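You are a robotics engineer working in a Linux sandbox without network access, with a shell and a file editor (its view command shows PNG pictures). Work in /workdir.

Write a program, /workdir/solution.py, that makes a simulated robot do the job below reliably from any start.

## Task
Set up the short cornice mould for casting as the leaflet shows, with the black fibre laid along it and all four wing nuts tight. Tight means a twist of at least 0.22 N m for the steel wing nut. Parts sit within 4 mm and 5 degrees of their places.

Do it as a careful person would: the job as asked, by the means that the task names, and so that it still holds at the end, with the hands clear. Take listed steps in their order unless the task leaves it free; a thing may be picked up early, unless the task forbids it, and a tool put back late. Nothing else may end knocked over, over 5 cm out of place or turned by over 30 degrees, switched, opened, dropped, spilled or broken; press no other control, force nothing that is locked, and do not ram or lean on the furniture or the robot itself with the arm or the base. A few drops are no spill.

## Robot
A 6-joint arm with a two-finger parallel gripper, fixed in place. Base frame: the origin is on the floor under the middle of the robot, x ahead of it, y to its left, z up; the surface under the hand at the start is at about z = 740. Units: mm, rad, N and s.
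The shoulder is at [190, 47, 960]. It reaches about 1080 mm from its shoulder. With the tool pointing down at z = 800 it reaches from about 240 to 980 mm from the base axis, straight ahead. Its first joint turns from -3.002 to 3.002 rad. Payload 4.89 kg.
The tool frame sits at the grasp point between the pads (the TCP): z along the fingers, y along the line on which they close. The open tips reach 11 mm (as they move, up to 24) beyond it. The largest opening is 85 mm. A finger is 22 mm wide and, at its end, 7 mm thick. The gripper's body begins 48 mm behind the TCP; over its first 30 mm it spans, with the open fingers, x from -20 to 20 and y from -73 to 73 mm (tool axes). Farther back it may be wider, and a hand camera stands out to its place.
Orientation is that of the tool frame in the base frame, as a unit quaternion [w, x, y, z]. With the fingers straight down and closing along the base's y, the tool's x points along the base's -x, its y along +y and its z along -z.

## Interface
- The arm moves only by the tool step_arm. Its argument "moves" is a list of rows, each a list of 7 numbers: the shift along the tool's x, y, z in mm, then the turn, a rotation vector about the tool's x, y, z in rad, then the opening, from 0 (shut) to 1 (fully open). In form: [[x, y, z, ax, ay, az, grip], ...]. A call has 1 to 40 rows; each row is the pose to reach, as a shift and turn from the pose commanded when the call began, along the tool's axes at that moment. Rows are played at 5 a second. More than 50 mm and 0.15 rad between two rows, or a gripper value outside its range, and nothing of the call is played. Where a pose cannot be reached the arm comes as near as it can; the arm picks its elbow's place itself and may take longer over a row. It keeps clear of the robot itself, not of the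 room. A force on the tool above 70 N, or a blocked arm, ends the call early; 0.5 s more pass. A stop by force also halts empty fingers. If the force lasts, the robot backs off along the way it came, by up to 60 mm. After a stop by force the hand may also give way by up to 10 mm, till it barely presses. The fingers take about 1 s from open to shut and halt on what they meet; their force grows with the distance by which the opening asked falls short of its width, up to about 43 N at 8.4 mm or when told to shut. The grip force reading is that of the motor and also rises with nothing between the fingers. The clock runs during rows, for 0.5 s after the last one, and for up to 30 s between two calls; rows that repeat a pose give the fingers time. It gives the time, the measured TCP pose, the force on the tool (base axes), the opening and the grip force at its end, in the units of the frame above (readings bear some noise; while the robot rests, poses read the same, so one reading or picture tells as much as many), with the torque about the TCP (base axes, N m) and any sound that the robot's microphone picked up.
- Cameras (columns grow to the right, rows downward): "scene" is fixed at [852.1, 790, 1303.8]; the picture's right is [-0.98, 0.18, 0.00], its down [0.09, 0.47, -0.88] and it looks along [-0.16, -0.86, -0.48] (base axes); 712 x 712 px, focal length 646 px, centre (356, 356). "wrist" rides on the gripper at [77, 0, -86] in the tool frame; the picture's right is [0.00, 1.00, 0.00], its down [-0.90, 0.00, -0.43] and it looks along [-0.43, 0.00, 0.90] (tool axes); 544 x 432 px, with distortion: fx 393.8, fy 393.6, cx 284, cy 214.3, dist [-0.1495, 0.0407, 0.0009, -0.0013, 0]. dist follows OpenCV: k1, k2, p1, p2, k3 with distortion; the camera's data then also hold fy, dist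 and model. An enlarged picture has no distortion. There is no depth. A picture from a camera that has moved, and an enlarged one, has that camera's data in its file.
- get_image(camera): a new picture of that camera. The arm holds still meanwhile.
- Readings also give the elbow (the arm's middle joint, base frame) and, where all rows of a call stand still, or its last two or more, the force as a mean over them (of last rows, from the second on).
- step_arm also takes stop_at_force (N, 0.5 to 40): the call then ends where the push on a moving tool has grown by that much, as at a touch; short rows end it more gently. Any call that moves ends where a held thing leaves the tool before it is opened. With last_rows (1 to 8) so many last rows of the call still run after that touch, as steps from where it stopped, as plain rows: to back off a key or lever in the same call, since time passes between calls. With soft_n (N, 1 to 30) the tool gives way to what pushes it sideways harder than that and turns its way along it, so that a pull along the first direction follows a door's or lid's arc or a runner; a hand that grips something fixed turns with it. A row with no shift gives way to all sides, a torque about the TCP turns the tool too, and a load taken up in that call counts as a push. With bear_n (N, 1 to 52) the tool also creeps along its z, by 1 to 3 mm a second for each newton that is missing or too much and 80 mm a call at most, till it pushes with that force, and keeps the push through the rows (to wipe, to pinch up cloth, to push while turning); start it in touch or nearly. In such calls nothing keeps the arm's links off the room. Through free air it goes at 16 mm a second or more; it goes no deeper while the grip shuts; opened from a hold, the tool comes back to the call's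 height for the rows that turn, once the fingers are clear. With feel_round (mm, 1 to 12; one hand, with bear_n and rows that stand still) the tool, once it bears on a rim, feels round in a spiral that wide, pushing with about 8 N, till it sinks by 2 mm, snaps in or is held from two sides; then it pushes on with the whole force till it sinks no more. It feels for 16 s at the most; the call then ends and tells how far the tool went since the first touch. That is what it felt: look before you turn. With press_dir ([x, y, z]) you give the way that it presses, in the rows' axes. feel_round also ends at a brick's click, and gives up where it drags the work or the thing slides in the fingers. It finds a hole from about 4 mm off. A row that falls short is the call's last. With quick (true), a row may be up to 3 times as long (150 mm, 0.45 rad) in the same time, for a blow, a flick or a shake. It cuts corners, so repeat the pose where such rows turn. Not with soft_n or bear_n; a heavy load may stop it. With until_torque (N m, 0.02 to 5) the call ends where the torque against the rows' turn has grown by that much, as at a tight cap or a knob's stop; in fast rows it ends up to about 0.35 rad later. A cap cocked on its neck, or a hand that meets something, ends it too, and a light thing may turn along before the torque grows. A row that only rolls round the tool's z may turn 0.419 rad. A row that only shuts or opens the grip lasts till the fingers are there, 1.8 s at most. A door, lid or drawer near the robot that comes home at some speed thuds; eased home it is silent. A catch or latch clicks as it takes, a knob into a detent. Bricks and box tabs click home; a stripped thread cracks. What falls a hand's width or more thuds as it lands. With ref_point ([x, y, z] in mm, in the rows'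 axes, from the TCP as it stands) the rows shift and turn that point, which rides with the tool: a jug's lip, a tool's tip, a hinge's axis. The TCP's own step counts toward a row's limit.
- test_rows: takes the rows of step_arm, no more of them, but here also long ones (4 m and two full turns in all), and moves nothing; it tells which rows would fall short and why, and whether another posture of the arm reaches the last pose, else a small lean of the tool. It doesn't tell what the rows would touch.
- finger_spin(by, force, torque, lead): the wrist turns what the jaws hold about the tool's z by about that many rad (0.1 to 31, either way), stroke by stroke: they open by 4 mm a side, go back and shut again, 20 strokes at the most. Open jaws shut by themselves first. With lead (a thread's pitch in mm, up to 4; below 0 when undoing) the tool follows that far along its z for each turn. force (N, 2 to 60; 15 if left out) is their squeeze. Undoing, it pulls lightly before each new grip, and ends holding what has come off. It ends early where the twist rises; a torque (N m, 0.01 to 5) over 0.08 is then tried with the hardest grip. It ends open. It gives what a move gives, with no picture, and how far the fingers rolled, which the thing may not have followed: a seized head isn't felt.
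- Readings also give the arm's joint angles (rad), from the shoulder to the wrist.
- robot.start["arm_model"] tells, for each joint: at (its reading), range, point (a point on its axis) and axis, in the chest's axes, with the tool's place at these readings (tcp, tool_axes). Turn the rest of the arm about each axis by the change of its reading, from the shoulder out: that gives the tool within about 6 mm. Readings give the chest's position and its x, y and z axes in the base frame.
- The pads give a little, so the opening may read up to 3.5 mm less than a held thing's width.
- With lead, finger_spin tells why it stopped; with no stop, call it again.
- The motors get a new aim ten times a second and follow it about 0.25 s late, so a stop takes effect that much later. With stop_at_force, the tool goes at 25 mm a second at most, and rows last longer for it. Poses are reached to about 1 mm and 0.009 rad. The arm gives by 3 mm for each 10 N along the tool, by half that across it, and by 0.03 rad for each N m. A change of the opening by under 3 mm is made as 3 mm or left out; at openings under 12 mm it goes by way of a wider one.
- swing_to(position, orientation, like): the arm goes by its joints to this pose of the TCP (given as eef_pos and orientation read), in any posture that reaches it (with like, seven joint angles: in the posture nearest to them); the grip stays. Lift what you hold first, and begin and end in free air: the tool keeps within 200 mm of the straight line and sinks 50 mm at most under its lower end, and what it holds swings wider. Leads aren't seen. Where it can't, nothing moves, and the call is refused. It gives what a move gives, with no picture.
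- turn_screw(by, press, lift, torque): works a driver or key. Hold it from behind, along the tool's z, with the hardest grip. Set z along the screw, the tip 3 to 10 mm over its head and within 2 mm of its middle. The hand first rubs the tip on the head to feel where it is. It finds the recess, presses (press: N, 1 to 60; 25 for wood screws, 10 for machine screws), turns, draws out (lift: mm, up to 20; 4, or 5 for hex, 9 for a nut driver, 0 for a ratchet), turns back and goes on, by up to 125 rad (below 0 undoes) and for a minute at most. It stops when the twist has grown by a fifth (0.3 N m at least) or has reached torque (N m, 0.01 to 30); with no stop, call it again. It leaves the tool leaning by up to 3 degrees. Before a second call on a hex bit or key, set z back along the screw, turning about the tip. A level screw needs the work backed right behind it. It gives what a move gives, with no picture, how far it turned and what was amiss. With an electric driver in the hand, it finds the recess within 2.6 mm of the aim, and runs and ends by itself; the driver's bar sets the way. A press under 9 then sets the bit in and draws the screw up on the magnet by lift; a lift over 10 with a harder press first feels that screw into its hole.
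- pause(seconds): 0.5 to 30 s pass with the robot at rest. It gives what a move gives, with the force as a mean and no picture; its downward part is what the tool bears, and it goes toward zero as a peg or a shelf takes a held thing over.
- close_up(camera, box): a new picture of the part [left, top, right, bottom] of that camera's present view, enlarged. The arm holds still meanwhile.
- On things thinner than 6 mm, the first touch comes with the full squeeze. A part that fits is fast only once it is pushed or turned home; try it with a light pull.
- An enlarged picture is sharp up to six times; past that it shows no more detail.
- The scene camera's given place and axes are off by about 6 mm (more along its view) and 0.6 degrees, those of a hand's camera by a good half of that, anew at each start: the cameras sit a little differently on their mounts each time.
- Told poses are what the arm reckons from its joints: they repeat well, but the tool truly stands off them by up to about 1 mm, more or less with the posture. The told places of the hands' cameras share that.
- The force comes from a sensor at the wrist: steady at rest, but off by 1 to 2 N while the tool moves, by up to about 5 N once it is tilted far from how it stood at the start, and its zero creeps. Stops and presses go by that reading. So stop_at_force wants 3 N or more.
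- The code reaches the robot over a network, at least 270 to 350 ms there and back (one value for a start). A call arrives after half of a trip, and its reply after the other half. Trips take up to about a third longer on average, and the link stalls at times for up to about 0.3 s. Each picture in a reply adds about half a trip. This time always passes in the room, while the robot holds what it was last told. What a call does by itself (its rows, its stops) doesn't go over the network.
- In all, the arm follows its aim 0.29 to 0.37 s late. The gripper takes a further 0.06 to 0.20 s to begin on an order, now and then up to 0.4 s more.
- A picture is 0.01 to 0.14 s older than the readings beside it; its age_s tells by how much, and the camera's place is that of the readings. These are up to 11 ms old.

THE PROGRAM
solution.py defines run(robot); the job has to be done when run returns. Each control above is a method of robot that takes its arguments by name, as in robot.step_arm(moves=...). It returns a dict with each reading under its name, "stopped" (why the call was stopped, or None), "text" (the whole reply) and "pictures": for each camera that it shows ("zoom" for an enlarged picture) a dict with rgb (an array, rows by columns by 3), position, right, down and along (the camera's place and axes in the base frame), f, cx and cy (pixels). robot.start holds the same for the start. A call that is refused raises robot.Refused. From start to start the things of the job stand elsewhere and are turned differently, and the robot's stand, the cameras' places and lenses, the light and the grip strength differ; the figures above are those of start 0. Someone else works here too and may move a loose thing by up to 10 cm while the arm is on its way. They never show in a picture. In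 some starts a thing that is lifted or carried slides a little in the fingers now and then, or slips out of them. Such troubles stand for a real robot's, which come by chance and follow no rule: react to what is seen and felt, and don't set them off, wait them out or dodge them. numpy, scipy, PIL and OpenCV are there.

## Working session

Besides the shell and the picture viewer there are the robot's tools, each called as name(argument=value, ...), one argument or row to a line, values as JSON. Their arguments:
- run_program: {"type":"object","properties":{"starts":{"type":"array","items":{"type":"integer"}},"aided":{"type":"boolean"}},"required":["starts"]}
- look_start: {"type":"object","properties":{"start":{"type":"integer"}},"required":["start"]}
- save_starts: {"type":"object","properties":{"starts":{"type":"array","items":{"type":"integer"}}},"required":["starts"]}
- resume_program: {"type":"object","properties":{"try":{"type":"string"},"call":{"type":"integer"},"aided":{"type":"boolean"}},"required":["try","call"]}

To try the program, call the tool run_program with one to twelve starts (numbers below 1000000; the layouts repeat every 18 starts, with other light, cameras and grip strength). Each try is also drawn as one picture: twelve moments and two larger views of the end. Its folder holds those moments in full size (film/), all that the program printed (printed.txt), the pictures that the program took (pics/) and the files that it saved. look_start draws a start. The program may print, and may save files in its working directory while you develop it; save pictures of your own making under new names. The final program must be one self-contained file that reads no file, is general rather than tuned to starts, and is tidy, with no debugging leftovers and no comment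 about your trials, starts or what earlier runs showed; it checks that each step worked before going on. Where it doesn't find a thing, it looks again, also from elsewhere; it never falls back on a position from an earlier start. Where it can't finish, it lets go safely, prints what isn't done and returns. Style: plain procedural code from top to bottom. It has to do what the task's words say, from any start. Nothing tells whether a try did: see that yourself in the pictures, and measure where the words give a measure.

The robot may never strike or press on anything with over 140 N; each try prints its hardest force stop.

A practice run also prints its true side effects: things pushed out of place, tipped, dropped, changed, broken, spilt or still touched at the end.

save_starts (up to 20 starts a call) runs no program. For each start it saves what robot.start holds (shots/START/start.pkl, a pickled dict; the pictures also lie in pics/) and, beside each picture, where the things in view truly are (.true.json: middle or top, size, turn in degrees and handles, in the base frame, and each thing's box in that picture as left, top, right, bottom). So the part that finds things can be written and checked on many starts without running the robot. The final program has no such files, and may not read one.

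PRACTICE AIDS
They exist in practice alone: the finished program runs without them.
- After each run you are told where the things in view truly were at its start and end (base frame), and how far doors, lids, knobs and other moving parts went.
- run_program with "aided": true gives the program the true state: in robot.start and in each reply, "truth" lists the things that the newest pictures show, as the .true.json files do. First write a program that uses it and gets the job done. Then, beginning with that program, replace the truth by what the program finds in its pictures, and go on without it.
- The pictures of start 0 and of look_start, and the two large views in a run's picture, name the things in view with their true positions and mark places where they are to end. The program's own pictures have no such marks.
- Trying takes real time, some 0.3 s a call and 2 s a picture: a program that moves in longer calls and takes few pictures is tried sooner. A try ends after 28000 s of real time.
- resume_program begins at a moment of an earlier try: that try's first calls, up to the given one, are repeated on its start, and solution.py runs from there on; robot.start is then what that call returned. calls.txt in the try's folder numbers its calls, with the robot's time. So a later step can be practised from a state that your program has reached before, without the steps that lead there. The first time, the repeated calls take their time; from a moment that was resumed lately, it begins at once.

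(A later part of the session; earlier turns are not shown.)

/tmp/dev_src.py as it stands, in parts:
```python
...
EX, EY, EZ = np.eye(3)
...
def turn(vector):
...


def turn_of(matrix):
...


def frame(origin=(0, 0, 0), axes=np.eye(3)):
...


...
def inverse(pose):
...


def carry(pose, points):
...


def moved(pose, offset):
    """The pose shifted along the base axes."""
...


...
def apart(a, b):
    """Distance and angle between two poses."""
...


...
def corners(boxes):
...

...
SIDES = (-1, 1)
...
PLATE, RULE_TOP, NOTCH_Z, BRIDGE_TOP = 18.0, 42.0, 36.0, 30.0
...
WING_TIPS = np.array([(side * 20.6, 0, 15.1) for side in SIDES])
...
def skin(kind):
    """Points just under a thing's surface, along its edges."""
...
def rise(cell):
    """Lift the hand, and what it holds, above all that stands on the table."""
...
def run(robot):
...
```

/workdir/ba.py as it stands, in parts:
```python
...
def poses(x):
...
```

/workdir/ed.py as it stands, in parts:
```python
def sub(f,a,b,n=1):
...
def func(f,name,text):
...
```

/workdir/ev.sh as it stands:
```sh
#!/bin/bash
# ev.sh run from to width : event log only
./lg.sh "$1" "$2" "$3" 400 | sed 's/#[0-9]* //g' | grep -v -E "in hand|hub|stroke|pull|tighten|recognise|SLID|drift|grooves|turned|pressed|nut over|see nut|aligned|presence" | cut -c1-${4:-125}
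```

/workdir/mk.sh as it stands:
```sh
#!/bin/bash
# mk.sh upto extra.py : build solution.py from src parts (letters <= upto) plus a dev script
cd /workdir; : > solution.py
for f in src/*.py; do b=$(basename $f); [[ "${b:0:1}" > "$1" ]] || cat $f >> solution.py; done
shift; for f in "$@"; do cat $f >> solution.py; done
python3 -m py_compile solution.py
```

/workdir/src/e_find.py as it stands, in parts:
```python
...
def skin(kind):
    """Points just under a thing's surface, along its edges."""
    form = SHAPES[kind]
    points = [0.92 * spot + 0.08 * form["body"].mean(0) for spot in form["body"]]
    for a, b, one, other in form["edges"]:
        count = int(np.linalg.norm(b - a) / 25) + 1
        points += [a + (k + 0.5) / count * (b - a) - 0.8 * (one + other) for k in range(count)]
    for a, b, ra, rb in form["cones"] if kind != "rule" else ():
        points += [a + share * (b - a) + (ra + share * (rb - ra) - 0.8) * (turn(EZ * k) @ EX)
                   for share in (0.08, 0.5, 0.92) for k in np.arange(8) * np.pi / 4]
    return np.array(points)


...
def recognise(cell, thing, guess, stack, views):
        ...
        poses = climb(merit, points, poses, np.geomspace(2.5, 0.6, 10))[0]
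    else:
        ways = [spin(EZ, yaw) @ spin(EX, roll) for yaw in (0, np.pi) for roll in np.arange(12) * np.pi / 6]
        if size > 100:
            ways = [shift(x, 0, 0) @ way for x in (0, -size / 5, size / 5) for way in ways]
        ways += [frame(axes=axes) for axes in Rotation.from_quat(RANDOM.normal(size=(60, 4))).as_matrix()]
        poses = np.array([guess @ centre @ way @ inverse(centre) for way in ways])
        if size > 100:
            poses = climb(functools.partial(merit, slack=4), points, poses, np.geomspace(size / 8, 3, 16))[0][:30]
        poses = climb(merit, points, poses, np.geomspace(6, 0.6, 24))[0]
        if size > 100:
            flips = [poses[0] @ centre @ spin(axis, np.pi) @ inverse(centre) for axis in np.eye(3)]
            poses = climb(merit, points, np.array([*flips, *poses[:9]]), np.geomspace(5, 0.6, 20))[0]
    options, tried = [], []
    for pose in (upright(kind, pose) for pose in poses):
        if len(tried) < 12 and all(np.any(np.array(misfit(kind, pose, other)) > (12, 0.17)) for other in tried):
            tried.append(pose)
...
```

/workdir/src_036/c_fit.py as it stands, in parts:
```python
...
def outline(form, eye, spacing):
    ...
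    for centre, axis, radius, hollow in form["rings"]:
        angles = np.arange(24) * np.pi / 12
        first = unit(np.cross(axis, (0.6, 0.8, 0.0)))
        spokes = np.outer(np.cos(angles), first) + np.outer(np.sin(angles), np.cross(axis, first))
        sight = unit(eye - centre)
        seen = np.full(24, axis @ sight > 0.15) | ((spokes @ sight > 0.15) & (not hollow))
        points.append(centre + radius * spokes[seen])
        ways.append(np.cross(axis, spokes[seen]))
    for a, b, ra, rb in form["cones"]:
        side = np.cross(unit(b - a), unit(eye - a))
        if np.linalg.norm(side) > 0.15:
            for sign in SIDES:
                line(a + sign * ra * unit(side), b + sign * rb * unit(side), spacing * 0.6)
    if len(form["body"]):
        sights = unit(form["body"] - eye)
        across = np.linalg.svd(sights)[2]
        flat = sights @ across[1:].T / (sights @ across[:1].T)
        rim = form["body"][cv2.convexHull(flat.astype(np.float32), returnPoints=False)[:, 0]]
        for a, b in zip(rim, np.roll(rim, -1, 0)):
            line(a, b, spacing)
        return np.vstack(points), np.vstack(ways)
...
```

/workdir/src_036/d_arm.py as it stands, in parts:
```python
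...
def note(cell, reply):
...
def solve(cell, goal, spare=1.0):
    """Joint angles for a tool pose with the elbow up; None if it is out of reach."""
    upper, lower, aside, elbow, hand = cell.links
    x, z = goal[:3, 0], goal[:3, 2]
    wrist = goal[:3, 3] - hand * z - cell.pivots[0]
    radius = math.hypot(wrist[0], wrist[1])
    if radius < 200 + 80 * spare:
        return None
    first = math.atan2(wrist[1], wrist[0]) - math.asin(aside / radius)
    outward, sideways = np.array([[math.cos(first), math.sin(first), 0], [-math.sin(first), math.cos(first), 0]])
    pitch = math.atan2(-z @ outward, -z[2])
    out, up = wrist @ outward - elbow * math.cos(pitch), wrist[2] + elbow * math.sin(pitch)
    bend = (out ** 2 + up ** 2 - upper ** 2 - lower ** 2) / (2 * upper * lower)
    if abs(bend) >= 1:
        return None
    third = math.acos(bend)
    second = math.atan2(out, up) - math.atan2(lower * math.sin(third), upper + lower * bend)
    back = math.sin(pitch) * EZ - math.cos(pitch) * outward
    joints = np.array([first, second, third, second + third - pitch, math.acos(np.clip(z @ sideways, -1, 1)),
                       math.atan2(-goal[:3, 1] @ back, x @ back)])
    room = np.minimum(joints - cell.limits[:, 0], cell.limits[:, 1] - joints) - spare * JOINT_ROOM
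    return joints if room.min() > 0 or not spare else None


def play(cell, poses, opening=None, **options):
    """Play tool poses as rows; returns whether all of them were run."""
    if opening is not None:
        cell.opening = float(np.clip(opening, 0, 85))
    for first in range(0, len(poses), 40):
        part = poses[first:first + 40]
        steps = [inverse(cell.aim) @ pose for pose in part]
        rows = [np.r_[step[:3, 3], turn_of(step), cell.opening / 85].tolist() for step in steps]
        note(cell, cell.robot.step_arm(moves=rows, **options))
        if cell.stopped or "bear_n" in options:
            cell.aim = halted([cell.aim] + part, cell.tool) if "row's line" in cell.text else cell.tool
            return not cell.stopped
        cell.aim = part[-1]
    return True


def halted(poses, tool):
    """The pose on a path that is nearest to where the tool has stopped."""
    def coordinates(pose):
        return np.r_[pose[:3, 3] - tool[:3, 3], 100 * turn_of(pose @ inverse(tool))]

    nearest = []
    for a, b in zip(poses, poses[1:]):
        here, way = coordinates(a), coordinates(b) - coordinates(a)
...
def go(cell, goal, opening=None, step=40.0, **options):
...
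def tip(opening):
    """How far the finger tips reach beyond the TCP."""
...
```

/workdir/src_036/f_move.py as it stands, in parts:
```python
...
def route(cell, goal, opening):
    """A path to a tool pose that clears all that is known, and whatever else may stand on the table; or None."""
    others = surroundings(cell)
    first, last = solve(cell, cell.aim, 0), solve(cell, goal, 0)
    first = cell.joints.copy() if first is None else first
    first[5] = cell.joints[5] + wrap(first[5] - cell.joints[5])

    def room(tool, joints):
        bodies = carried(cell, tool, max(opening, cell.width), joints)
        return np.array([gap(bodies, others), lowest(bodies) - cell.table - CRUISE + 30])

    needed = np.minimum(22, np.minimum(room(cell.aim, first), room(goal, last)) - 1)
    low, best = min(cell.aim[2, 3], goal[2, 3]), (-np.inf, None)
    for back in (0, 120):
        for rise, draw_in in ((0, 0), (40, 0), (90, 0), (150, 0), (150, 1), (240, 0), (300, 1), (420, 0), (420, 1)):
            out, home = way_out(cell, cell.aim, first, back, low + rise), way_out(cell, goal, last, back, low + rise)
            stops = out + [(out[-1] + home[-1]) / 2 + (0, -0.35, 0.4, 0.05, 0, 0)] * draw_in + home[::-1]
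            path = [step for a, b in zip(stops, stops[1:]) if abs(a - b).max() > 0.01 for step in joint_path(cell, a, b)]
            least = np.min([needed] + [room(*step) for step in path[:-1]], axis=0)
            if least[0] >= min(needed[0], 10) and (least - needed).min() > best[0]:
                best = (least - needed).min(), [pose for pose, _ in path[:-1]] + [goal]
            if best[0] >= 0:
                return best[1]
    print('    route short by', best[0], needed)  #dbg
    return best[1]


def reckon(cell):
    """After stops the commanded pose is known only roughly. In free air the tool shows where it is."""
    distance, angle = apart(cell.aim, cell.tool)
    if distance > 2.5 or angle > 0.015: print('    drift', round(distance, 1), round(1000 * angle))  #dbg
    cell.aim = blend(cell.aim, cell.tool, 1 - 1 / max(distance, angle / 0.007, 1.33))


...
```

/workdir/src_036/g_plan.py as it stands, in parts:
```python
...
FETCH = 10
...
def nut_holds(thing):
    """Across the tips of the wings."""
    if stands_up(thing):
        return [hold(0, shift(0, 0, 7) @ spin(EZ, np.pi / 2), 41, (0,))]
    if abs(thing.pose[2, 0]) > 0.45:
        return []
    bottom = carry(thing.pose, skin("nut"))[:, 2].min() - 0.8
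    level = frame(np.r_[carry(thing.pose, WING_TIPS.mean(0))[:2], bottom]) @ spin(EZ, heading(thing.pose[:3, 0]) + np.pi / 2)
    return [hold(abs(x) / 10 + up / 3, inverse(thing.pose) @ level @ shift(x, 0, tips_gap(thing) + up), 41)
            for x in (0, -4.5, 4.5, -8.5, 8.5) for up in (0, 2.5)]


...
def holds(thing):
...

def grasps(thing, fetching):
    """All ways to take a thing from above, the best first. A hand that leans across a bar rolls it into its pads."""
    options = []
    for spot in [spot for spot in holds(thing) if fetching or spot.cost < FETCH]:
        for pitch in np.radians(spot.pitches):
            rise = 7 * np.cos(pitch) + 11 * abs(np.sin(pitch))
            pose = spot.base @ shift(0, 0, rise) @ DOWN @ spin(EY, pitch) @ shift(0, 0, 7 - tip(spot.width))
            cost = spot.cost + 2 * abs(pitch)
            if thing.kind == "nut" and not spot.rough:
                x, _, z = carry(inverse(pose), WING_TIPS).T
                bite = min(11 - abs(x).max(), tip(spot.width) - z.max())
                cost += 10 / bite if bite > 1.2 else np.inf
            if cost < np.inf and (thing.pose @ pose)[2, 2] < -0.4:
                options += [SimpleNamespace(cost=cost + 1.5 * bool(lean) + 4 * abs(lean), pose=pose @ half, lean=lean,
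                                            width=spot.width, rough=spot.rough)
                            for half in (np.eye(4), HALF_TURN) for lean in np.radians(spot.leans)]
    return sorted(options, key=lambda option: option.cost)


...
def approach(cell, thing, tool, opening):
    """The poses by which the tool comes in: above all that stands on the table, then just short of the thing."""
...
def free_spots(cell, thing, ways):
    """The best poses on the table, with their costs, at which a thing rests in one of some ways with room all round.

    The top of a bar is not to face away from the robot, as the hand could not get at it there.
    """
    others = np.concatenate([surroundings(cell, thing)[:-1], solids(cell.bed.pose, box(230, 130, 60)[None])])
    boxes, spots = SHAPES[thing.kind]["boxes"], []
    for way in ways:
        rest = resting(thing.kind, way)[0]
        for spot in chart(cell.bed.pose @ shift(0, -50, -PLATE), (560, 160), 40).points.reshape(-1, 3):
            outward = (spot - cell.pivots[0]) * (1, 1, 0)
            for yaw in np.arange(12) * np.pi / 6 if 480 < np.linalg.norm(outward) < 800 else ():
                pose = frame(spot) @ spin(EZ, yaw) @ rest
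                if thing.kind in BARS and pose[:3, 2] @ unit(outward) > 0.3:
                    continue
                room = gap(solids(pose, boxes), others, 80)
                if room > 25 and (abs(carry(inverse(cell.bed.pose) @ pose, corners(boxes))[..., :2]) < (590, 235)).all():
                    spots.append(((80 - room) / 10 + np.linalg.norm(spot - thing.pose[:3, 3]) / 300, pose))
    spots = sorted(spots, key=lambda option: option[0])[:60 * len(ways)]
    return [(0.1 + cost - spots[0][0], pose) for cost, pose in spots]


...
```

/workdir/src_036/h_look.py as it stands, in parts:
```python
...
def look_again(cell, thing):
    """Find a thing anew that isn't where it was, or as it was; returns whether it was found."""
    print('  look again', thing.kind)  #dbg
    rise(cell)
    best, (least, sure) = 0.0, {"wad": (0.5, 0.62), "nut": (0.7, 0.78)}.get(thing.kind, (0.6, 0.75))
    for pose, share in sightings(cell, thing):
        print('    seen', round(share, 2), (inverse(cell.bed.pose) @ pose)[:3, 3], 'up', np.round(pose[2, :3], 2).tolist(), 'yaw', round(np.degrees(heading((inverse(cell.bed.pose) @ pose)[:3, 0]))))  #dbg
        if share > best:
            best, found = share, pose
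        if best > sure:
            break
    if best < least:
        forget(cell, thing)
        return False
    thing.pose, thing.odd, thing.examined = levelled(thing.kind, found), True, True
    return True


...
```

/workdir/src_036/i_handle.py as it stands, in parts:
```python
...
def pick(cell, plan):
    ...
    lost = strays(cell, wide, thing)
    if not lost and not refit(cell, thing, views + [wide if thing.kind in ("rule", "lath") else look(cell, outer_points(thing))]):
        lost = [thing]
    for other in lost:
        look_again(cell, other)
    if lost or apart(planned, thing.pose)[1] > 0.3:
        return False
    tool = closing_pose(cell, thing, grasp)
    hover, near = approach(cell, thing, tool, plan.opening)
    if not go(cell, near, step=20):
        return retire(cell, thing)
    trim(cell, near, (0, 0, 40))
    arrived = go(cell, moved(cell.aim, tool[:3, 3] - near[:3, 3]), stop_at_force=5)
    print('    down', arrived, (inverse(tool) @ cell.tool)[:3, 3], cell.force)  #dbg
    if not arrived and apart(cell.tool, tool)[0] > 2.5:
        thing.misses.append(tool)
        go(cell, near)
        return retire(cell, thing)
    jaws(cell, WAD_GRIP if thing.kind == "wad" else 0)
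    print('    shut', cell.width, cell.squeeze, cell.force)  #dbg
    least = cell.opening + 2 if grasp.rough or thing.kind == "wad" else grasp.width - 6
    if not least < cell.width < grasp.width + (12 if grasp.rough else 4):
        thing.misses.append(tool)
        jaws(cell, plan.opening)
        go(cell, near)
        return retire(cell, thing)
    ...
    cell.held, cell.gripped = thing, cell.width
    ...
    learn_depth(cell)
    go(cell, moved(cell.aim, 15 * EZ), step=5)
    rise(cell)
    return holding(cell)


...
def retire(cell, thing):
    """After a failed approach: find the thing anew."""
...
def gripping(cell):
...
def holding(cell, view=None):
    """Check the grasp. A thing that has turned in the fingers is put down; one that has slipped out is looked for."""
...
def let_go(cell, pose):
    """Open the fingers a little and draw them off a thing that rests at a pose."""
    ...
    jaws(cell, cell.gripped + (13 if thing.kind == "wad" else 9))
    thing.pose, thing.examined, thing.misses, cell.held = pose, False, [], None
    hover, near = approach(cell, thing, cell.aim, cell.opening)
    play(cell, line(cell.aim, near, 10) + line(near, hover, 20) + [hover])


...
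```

```bash
cd /workdir && python3 - <<'E'
from ed import *
sub('e_find.py','np.geomspace(size / 8, 3, 16))[0][:30]','np.geomspace(size / 8, 3, 22))[0][:40]')
sub('e_find.py','''    for a, b, ra, rb in form["cones"] if kind != "rule" else ():
        points += [a + share * (b - a) + (ra + share * (rb - ra) - 0.8) * (turn(EZ * k) @ EX)
                   for share in (0.08, 0.5, 0.92) for k in np.arange(8) * np.pi / 4]
''','''    for a, b, ra, rb in form["cones"]:
        ring = [a + share * (b - a) + (ra + share * (rb - ra) - 0.8) * (turn(EZ * k) @ EX)
                for share in (0.08, 0.5, 0.92) for k in np.arange(8) * np.pi / 4]
        points += ring[-2:] if kind == "rule" else ring
''')
E
time python3 t37.py stop,bridge,rule,lath 0.905 70 | awk '{print $1,$2,$3,$4,$5,$8,$10,$11,$12,$13,$14,$15,$16,$17}' | cut -c1-75
```

```text
51             
0 69 bridge 700 0.56 0.55 0.57 [ -84. -257. 11.] up[ 0.1 -0.2
1 73 rule 136 0.44 0.95 0.64 [ -90. -134. -18.] up[ 0. -0.
2 79 bridge 723 0.62 0.97 0.72 [-244. 214. -18.] up[0. 0. 1.] 10s
3 79 bridge 749 0.6 0.61 0.45 [-213. 158. 62.] up[-0.9 0.5 -0.1] 12s
4 79 bridge 775 0.63 0.62 0.46 [-252. 180. 34.] up[0.7 0.2 0.7] 11s
5 81 rule 65 0.84 0.93 0.66 [ -39. -119. -18.] up[-0. -0. 1.]
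6 81 rule 197 0.46 0.58 0.38 [ 42. -55. 94.] up[ 0.6 -0.8
7 81 bridge 1651 0.86 0.86 0.69 [-479. -43. -9.] up[ 0. 1. -0.]
8 85 rule 103 0.86 0.91 0.59 [ -0. -104. 16.] up[-0. 0.9 -0.5]
9 20 stop 602 0.87 0.88 0.83 [-208. -34. 4.] up[ 0. -1. -0.3]
10 21 rule 127 0.33 0.38 0.28 [ 401. -101. 142.] up[ 0.6 -0.
11 21 stop 1006 0.85 0.85 0.82 [-220. -55. -2.] up[-0.2 0.9 0.3] 7s
12 21 stop 1050 0.77 0.49 0.42 [-236. -46. 45.] up[ 0.9 0.4 -0.3]
13 21 stop 1102 0.86 0.86 0.82 [-419. -157. 7.] up[ 0. 0.9 -0.4]
14 21 stop 1136 0.85 0.85 0.83 [-403. -136. -3.] up[-0.1 1. -0. ]
15 21 stop 1162 0.78 0.77 0.78 [-358. -146. 48.] up[-1. 0. -0.] 6s
16 21 bridge 1798 0.9 0.91 0.80 [257. -31. 3.] up[ 0.1 1. -0.
17 22 stop 602 0.54 0.94 0.81 [-206. -52. -1.] up[-0.2 1. 0. ]
18 22 stop 628 0.53 0.90 0.72 [-205. -52. -1.] up[-0.2 1. 0. ]
19 22 stop 654 0.46 0.64 0.47 [-254. 14. -1.] up[-0.1 1. -0.1] 9s
20 22 stop 685 0.58 0.94 0.81 [-205. -52. -1.] up[-0.2 1. 0. ]
21 22 stop 711 0.46 0.94 0.81 [-206. -52. -1.] up[-0.2 1. -0. ]
22 22 stop 737 0.56 0.93 0.84 [-206. -52. -1.] up[-0.2 1. 0. ]
23 22 stop 749 0.47 0.94 0.83 [-206. -52. -1.] up[-0.2 1. -0. ]
24 22 stop 775 0.48 0.91 0.82 [-205. -52. -1.] up[-0.2 1. -0. ]
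25 22 stop 801 0.56 0.63 0.52 [-254. 15. -4.] up[-0. 1. -0.1] 10s
26 22 stop 813 0.5 0.89 0.80 [-205. -52. 1.] up[-0.2 1. -0. ]
27 22 stop 839 0.59 0.92 0.67 [-206. -52. -1.] up[-0.2 1. 0. ]
28 22 stop 865 0.48 0.95 0.83 [-205. -52. -1.] up[-0.2 1. -0. ]
29 22 stop 877 0.51 0.91 0.82 [-205. -52. 0.] up[-0.2 1. -0. ]
30 22 stop 903 0.5 0.91 0.79 [-205. -52. -0.] up[-0.2 1. -0. ]
31 22 stop 929 0.5 0.92 0.80 [-205. -52. -1.] up[-0.2 1. 0. ]
32 23 rule 146 0.63 0.90 0.58 [22. 90. 29.] up[-0.2 -1. 0.2] 13s
33 23 rule 172 0.56 0.87 0.57 [22. 90. 29.] up[-0.2 -1. 0.2] 18s
34 23 rule 198 0.88 0.88 0.57 [22. 90. 29.] up[-0.2 -1. 0.2] 17s
35 23 stop 917 0.56 0.93 0.82 [-201. 146. -12.] up[-0. 1. -0.] 7s
36 23 stop 943 0.55 0.90 0.82 [-200. 146. -12.] up[-0. 1. -0.] 9s
37 23 stop 969 0.71 0.93 0.83 [-201. 146. -12.] up[ 0. 1. -0.]
38 25 stop 628 0.5 0.97 0.78 [-156. -1. -0.] up[-0. 0. 1.] 6s
39 25 stop 654 0.55 0.95 0.72 [-156. -1. -0.] up[-0. -0. 1.] 8s
40 25 stop 680 0.54 0.92 0.78 [-156. -0. -0.] up[-0. 0. 1.] 9s
41 26 rule 175 0.41 0.57 0.49 [156. 51. 223.] up[1. 0.1 0. ]
42 26 lath 2940 0.75 0.93 0.66 [ 24. -49. 39.] up[-0. 0.8 0.7]
43 26 lath 2954 0.78 0.92 0.65 [ 24. -49. 39.] up[ 0. -0.7
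44 28 stop 581 0.88 0.88 0.85 [-250. -149. -13.] up[-0. -1. 0.] 6s
45 28 stop 607 0.89 0.89 0.85 [-258. -148. -13.] up[ 0. 1. -0.]
46 28 stop 665 0.86 0.86 0.85 [-452. -237. -13.] up[ 0. -1. 0.]
47 28 lath 886 0.88 0.97 0.70 [ -1. -41. 35.] up[ 0. -0.
48 29 rule 188 0.35 0.58 0.38 [ 372. -335. 125.] up[ 0.7 -0.5
49 32 stop 619 0.85 0.84 0.74 [-158. 1. -1.] up[0. 0. 1.] 6s
50 32 lath 753 0.9 0.90 0.77 [562. 41. -19.] up[ 0. -0.1 1./tmp/dev_src.py:909: RuntimeWarning: invalid value encountered in divide
  shares.append(np.sum(seen / (1 + (field[way, row, column] / (scale * slack)) ** 2), 1) / seen.sum(1))

real	3m59.011s
user	7m38.981s
sys	0m7.375s
```

```bash
cd /workdir && python3 - <<'E'
from ed import *
sub('e_find.py','1) / seen.sum(1))','1) / (seen.sum(1) + 0.01))')
sub('h_look.py','.get(thing.kind, (0.6, 0.75))','.get(thing.kind, (0.66, 0.75))')
sub('h_look.py','{"wad": (0.5, 0.62), "nut": (0.7, 0.78)}','{"wad": (0.5, 0.62), "nut": (0.7, 0.78), "pin": (0.6, 0.75)}')
E
grep -n "==" runs/036_start30/log.txt | tail -4 | cut -c1-80; ./ev.sh 036_start30 "LOST nut" ZZZ 120 | grep -v suspect | tail -32 | head -24; echo; ./ev.sh 036_start24 "LOST nut" ZZZ 110 | tail -30 | head -22
```

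```text
61:== far_left_wing_nut call 92 t=172 cpu=22
112:== far_right_wing_nut call 208 t=400 cpu=24
479:== far_right_wing_nut call 952 t=2364 cpu=464
804:== far_right_wing_nut call 1616 t=4167 cpu=885
 fetch nut True
 pick nut cost 17.7 at [16.3 46.5 34.9] open 48.90440892631231 lean 0.0 G [ 0.1 11.3 -14.4] [-0. -0.6 0.8]
 refit nut 0.71 [ 0.2 0.1 -0.1] [-0.1 5. -6.1]
 down True [-0.1 -0.6 -0.2] [0.1 0.6 1.4]
 shut 12.4 19.8 [-0.8 1.7 9.3]
 STOPPED 2258 row 4: the held thing left the tool
 LOST nut 0.0 [16. 46.3 82.7]
 look again nut
 seen 0.33 [ -12.6 -274.5 -14.8] up [0.51, -0.49, 0.7] yaw -158
 seen 0.81 [17.2 46.3 34.9] up [-0.0, -0.64, -0.77] yaw 0
 fetch nut True
 pick nut cost 17.5 at [17.2 46.3 34.9] open 48.90460345755441 lean 0.0 G [ -0.1 -11.2 -14.4] [0. 0.6 0.8]
 refit nut 0.69 [-0.1 -0.4 0.1] [ 0.2 -3.3 -4.1]
 down True [-0.3 -0.1 -0.2] [0.7 1.1 1.7]
 shut 12.1 20.0 [0.5 1.3 8.6]
 STOPPED 2298 row 4: the held thing left the tool
 LOST nut 0.0 [17.2 45.6 83.1]
 look again nut
 seen 0.36 [ -15.9 -282.3 -6.7] up [-0.73, 0.49, 0.47] yaw 47
 seen 0.81 [17.3 46.5 34.7] up [-0.0, -0.63, -0.78] yaw 0
 fetch nut True
 pick nut cost 17.6 at [17.3 46.5 34.7] open 48.904547680835456 lean 0.0 G [ -0.1 -11. -14.5] [0. 0.6 0.8]
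 refit nut 0.65 [-0. -0.2 -0.1] [ 0.3 -2.4 -3.1]
 down True [ 0.8 0. -0.1] [0.8 0.8 1.5]

 shut 0.0 32.0 [-0.4 -0. -1.2]
 retire None
 look again nut
 suspect [ 124.5 -255.8 2. ] 0.42
 seen 0.3 [ 141.5 -280.5 1.9] up [0.21, -0.41, -0.89] yaw -5
 suspect [ 173.6 -273.7 -12.9] 0.4
 seen 0.38 [ 166.3 -281.2 -5.3] up [0.79, 0.5, 0.37] yaw -55
 suspect [ -21. -273.7 -8.2] 0.36
 seen 0.41 [ -9.2 -268.6 -14. ] up [0.35, 0.91, 0.2] yaw 11
 suspect [-269.7 -278.3 -11. ] 0.25
 suspect [ 5.9 -50.2 21.3] 0.84
 seen 0.82 [ 5.1 -49.2 22.4] up [0.04, 0.39, 0.92] yaw 5
 fetch nut True
 pick nut cost 160.3 at [ 5.1 -49.2 22.4] open 59.898379301443974 lean 0.0 G [ 0.7 24.7 25.8] [-0. -0.9 -0.5]
 refit nut 0.99 [-0.6 0.7 0.1] [0.1 0.7 1.6]
 down True [-0.2 0.2 0.3] [-0.4 -0.4 -1. ]
 shut 0.0 31.2 [-0.3 -0.4 -1.1]
 retire None
 look again nut
 suspect [ 135.2 -260.3 -5.3] 0.39
 seen 0.3 [ 139.3 -283.3 -0.3] up [0.88, -0.38, 0.28] yaw -119
 suspect [ -21.3 -269.7 -12.5] 0.36
```

```bash
cd /workdir && python3 - <<'E'
import glob,re,numpy as np
for f in sorted(glob.glob('runs/03[356]_*/log.txt')):
    L=open(f).read().split('\n'); out=[]; stage=''
    for l in L:
        m=re.match(r'== (\S+)',l)
        if m: stage=m[1]
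        m=re.search(r'inspect (\w+) fibre wad ([\d.]+) \[([^\]]*)\] \[([^\]]*)\]',l)
        if m and 'pin' in stage:
            o=[float(x) for x in m[3].split()]; a=[float(x) for x in m[4].split()]
            out.append(f"{m[1][0]}{m[2][1:]}({o[0]:.0f},{o[1]:.0f},{a[2]:.0f})")
    if out: print(f.split('/')[1][1:].replace('_start',' '),' '.join(out[-3:]))
E
```

```text
33 73 l.97(-0,-0,2) m.94(-1,-0,-1) r.95(-0,-0,-1)
33 74 l.97(-1,1,1) m.95(0,-0,-0) r.96(-1,0,1)
33 75 l.97(-0,0,-0) m.95(-0,0,-0) r.94(-0,-0,-0)
33 76 l.98(1,0,-0) m.94(1,0,-0) r.96(0,0,2)
33 79 l.94(0,0,-1) m.93(-0,0,0) r.94(0,0,0)
33 81 l.96(2,-2,1) m.95(-0,-1,1) r.96(-1,1,0)
33 85 l.96(-0,0,-0) m.94(0,-0,0) r.95(-0,0,-0)
33 86 l.97(-0,0,-1) m.93(-0,-0,-0) r.94(-1,-0,1)
33 87 l.94(0,1,-1) m.92(-0,1,-0) r.95(-1,-0,2)
33 88 l.93(-2,1,-0) m.96(-0,0,-0) r.95(2,-0,1)
35 100 l.96(0,0,0) m.95(-1,-0,0) r.95(-0,0,-0)
35 113 l.95(-0,-1,0) m.96(-1,-0,0) r.95(0,-0,-0)
35 115 l.97(0,-0,-0) m.96(-1,0,1) r.97(-0,0,-0)
35 117 l.96(1,-0,1) m.93(-0,0,1) r.96(-3,1,1)
35 90 l.96(-1,1,-0) m.97(-1,0,-0) r.96(-0,-1,1)
35 91 l.93(-2,0,-0) m.94(1,2,0) r.97(-2,-0,1)
35 95 l.99(-0,-1,1) m.91(0,-0,0) r.97(1,1,-0)
35 97 l.97(1,-1,-1) m.95(0,-0,0) r.96(1,-1,-0)
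35 98 l.94(-1,0,0) m.92(1,0,0) r.95(-0,0,-0)
35 99 l.92(-0,-0,0) m.97(-2,-1,1) r.97(-2,0,2)
36 20 l.95(1,-2,1) m.94(0,1,-1) r.95(-1,-1,1)
36 21 l.95(1,-0,-1) m.94(0,-1,1) r.75(0,-2,-2)
36 26 l.96(-0,-0,-1) m.45(-0,1,-15) r.42(-3,3,-10)
36 28 l.96(-0,0,2) m.95(-0,-0,2) r.93(-0,-0,-0)
36 29 l.94(0,0,1) m.93(1,-0,-0) r.95(1,-0,1)
36 32 l.94(-0,1,-1) m.92(-1,-0,-1) r.94(1,0,1)
```

```bash
cd /workdir && grep -h -i -v "^test" runs/037_start32/printed.txt | grep -i -E "short|reach|command" | cut -c1-520 | head -4; grep -h -o "the commanded[^.]*" -r runs/036_*/log.txt runs/035_*/log.txt | sort | uniq -c | sort -rn | head -5 | cut -c1-200
```

```text
    147 the commanded pose is now the measured one
```

```bash
cd /workdir && head -c 1800 runs/037_start32/printed.txt; grep -l -i "out of reach" -r runs/03[6-9]* --include=*.txt | head
```

```text
Traceback (most recent call last):
  File "solution.py", line 1195, in run
    goto(a)
    ~~~~^^^
  File "solution.py", line 1187, in goto
    play(cell,[p for p,_ in path]+[path[-1][0]]*2)
    ~~~~^^^^^^^^^^^^^^^^^^^^^^^^^^^^^^^^^^^^^^^^^^
  File "solution.py", line 434, in play
    note(cell, cell.robot.step_arm(moves=rows, **options))
               ~~~~~~~~~~~~~~~~~~~^^^^^^^^^^^^^^^^^^^^^^^
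Refused: 1.0011764705882353 is not a number from 0 to 1
runs/038_start32/printed.txt
```

```bash
cd /workdir && grep -i -B3 -A1 "out of reach" runs/038_start32/printed.txt | cut -c1-420 | head -14
```

```text
test [-1.44, -0.1, 2.3, 2.1, 0.5, 1.3] ['stopped', 'text', 'every row is in reach', 'pictures'] every row is in reach
test [-2.3, 0.2, 1.72, 1.92, 1.57, 2.24] ['stopped', 'text', 'would fall short', 'pictures'] would fall short: row 8, 9, 10, 11 (row 8: the arm would meet the robot's body; short by 40.0 mm and 0.07 rad; no clear posture reaches the last pose from here)
test [-2.3, 0.0, 2.4, 2.2, 1.57, 2.24] ['stopped', 'text', 'would fall short', 'pictures'] would fall short: row 8, 9, 10, 11, 12 (row 8: the arm would meet the robot's body; short by 6.0 mm and 0.017 rad; no clear posture reaches the last pose from here)
at [-2.    0.    2.1   2.04  0.87  1.62] (np.float64(75.04100723994652), np.float64(0.45127293694804843)) | None | ["out of reach, approached as far as the arm can: row 8 (row 8: the arm would meet the robot's body; short by 14.0 mm and 0.087 rad)", "joints allow a turn about the tool's z of: [1.396, -4.538]"]
```

```bash
cd /workdir && python3 - <<'E'
from ed import *
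# body limits
sub('d_arm.py','''    return joints if room.min() > 0 or not spare else None
''','''    return joints if not spare or room.min() > 0 and off_body(joints) else None


def off_body(joints):
    """Whether the arm stays clear of the robot's body at these joint angles."""
    return -1.85 < joints[0] < min(2.1, 1.8 + 1.6 * joints[1]) and joints[4] < 2.6
''')
func('d_arm.py','play','''
def play(cell, poses, opening=None, **options):
    """Play tool poses as rows; returns whether all of them were run."""
    if opening is not None:
        cell.opening = float(np.clip(opening, 0, 85))
    for first in range(0, len(poses), 40):
        part = poses[first:first + 40]
        steps = [inverse(cell.aim) @ pose for pose in part]
        rows = [np.r_[step[:3, 3], turn_of(step), cell.opening / 85].tolist() for step in steps]
        try:
            note(cell, cell.robot.step_arm(moves=rows, **options))
        except cell.robot.Refused as refusal:
            print("A move was refused:", refusal)
            return False
        distance, angle = apart(cell.tool, part[-1])
        failed = cell.stopped or "out of reach" in cell.text and (distance > 8 or angle > 0.08)
        if "out of reach" in cell.text: print('    REACH', round(distance, 1), round(angle, 2), cell.joints)  #dbg
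        if failed or "bear_n" in options:
            cell.aim = halted([cell.aim] + part, cell.tool) if "row's line" in cell.text else cell.tool
            return not failed
        cell.aim = part[-1]
    return True
''')
sub('f_move.py','''            least = np.min([needed] + [room(*step) for step in path[:-1]], axis=0)
''','''            if not all(off_body(joints) for _, joints in path[2:-1]):
                continue
            least = np.min([needed] + [room(*step) for step in path[:-1]], axis=0)
''')
sub('f_move.py','''    reckon(cell)
    return arrived
''','''    reckon(cell)
    return arrived and apart(cell.tool, goal)[0] < 15
''')
# guarded lift, misses
sub('i_handle.py','''    go(cell, moved(cell.aim, 15 * EZ), step=5)
    rise(cell)
    return holding(cell)
''','''    thing.misses.append(tool)
    if not go(cell, moved(cell.aim, 15 * EZ), step=5, stop_at_force=20) and gripping(cell):
        print('    STUCK', cell.force)  #dbg
        let_go(cell, thing.pose)
        return retire(cell, thing)
    rise(cell)
    return holding(cell)
''')
sub('i_handle.py','''    thing.pose, thing.examined, thing.misses, cell.held = pose, False, [], None
''','''    thing.pose, thing.examined, cell.held = pose, False, None
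''')
# real bite
sub('g_plan.py','''            if thing.kind == "nut" and not spot.rough:
                x, _, z = carry(inverse(pose), WING_TIPS).T
                bite = min(11 - abs(x).max(), tip(spot.width) - z.max())
                cost += 10 / bite if bite > 1.2 else np.inf
''','''            if spot.rough or thing.kind == "nut":
                depth = bite(carry(inverse(pose), skin(thing.kind) if spot.rough else WING_TIPS), spot.width)
                cost += 10 / depth if depth > 1.2 else np.inf
''')
sub('g_plan.py','''def grasps(thing, fetching):''','''def bite(points, width):
    """How deep within the pads' edges a thing's outermost points come, given in the tool's frame."""
    x, y, z = points.T
    depths = np.minimum(11 - abs(x), tip(width) - z)
    return min(depths[side * y > width / 2 - 4].max(initial=0) for side in SIDES)


def grasps(thing, fetching):''')
sub('g_plan.py','''for up in (0, 2.5)]''','''for up in (0, 2.5, 6, 10)]''')
sub('g_plan.py','''    options = []
    for spot in [spot for spot in holds(thing) if fetching or spot.cost < FETCH]:''','''    options = []
    for spot in [spot for spot in holds(thing) if fetching or spot.cost < FETCH]:''')
sub('g_plan.py','''                if room > 25 and (abs(carry(inverse(cell.bed.pose) @ pose, corners(boxes))[..., :2]) < (590, 235)).all():
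                    spots.append(((80 - room) / 10 + np.linalg.norm(spot - thing.pose[:3, 3]) / 300, pose))
''','''                x, y, z = abs(carry(inverse(cell.bed.pose) @ pose, corners(boxes)) + PLATE * EZ).max((0, 1))
                if room > 25 and x < 590 and y < 235:
                    brink = max(0, z + 40 - min(650 - x, 270 - y))
                    spots.append(((80 - room) / 10 + brink / 25 + np.linalg.norm(spot - thing.pose[:3, 3]) / 300, pose))
''')
E
grep -n "misses" src/*.py | cut -c1-170; timeout 560 python3 t10.py 1 11 14 12 0 2>&1 | tail -8 | cut -c1-420
```

```text
src/c_fit.py:151:            misses, rows = (np.vstack(part) for part in zip(*[edge_terms(e, pose, mount) for e in edges]))
src/c_fit.py:152:            weight = strength * np.exp(-0.5 * misses ** 2 / (spread ** 2 + (0.6 * pixel) ** 2))
src/c_fit.py:155:            step = np.linalg.solve(normal, rows.T @ np.sum(weight * misses, 1) - stiffness @ total)
src/c_fit.py:159:        share = np.mean(((abs(misses) < 0.35 + pixel) & (strength > 0.25)).any(1))
src/g_plan.py:212:            distance < 6 and angle < 0.15 for distance, angle in (apart(tool, other) for other in thing.misses))
src/h_look.py:8:    thing = SimpleNamespace(kind=kind, pose=pose, placed=False, odd=False, examined=False, misses=[])
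src/i_handle.py:33:        thing.misses.append(tool)
src/i_handle.py:40:        thing.misses.append(tool)
src/i_handle.py:48:    thing.misses.append(tool)
1 13s nut:c5.5 t10 l0 w41+12 x-0 | nut:c6.0 t0 l0 w41+12 x-0 | nut:c7.0 t40 l0 w41+20 x0 | FETCH 60 [530.1 -52.9] nut:c17.1 t10 l0 w19+20 x9 | FETCH 60 [-359.6 -130.4] wad:c15.6 t30 l0 w43+20 x-12 | bridge:c4.7 t0 l0 w18+20 x-75 | pin:c5.5 t50 l0 w14+9 x-3
11 10s nut:c4.7 t20 l0 w41+20 x-0 | FETCH 60 [-400.4 -130.4] wad:c16.7 t20 l0 w71+14 x-1
14 15s nut:c5.0 t0 l0 w41+20 x-0
12 21s nut:c4.6 t0 l0 w41+20 x-0 | nut:c6.9 t0 l0 w41+5 x-0 | bridge:c8.6 t8 l-8 w18+12 x-45
0 13s **wad NONE at [-382.1  149.5] r=1051**
```

```bash
cd /workdir && python3 - <<'E'
from ed import *
sub('i_handle.py','''        thing.misses.append(tool)
''','',2)
sub('i_handle.py','''    thing.misses.append(tool)
''','')
sub('i_handle.py','''    hover, near = approach(cell, thing, tool, plan.opening)
    if not go(''','''    thing.tried.append(tool)
    hover, near = approach(cell, thing, tool, plan.opening)
    if not go(''')
sub('g_plan.py','thing.misses','thing.tried')
sub('h_look.py','misses=[]','tried=[]')
sub('/workdir/t10.py','misses=[]','misses=[],tried=[]')
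E
cat dev.py | head -20; mv src src_new; cp -r src_036 src; timeout 560 python3 t10.py 1 11 2>&1 | tail -8 | cut -c1-420; rm -r src; mv src_new src
```

```text
import glob,pickle,os,sys,json,time
import numpy as np,cv2
from sheet import sheet
def load(upto='z'):
    g={}
    src=''.join(open(f).read() for f in sorted(glob.glob('/workdir/src/*.py')) if os.path.basename(f)[0]<=upto)
    open('/tmp/dev_src.py','w').write(src)
    exec(compile(src,'/tmp/dev_src.py','exec'),g); return g
def draw(g,view,items,gain=1.3):
    im=np.clip(view['rgb']*gain,0,255).astype(np.uint8).copy()
    for form,pose in items:
        if isinstance(form,str): form=g['SHAPES'][form]
        eye=g['carry'](g['inverse'](pose),view['eye'][:3,3])
        if not len(form['edges']) and not form['rings']:
            form=g['shape']([e for b in form['boxes'] for e in g['prism']([(b[0,0],b[0,1]),(b[1,0],b[0,1]),(b[1,0],b[1,1]),(b[0,0],b[1,1])],2,b[0,2],b[1,2])])
        P,_=g['outline'](form,eye,np.clip(8*np.linalg.norm(eye)/view['f'],0.7,6))
        u,d=g['project'](view,g['carry'](pose,P))
        for x,y in u[(d>20)&g['in_picture'](view,u)]: cv2.circle(im,(int(x*16),int(y*16)),12,(0,255,255),-1,cv2.LINE_AA,4)
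    return im
def data(g,L):
1 13s nut:c5.5 t10 l0 w41+12 x-0 | nut:c6.0 t0 l0 w41+12 x-0 | nut:c7.0 t40 l0 w41+20 x0 | FETCH 60 [530.1 -52.9] nut:c12.9 t10 l0 w14+20 x3 | FETCH 60 [-359.6 -130.4] wad:c13.9 t10 l0 w71+12 x-1 | bridge:c4.7 t0 l0 w18+20 x-75 | pin:c5.5 t50 l0 w14+9 x-3
11 11s nut:c4.7 t20 l0 w41+20 x-0 | FETCH 60 [-400.4 -130.4] wad:c13.3 t20 l0 w71+14 x-1
```

```bash
cd /workdir
cat > fin.sh <<'E'
#!/bin/bash
# final-format build
cd /workdir; cat src/*.py | grep -v '#dbg$' > solution.py; python3 -m py_compile solution.py; wc -l solution.py
E
chmod +x fin.sh; echo '{}' > cfg.json; ./mk.sh z x_dev.py
```

```text
(no output)
```

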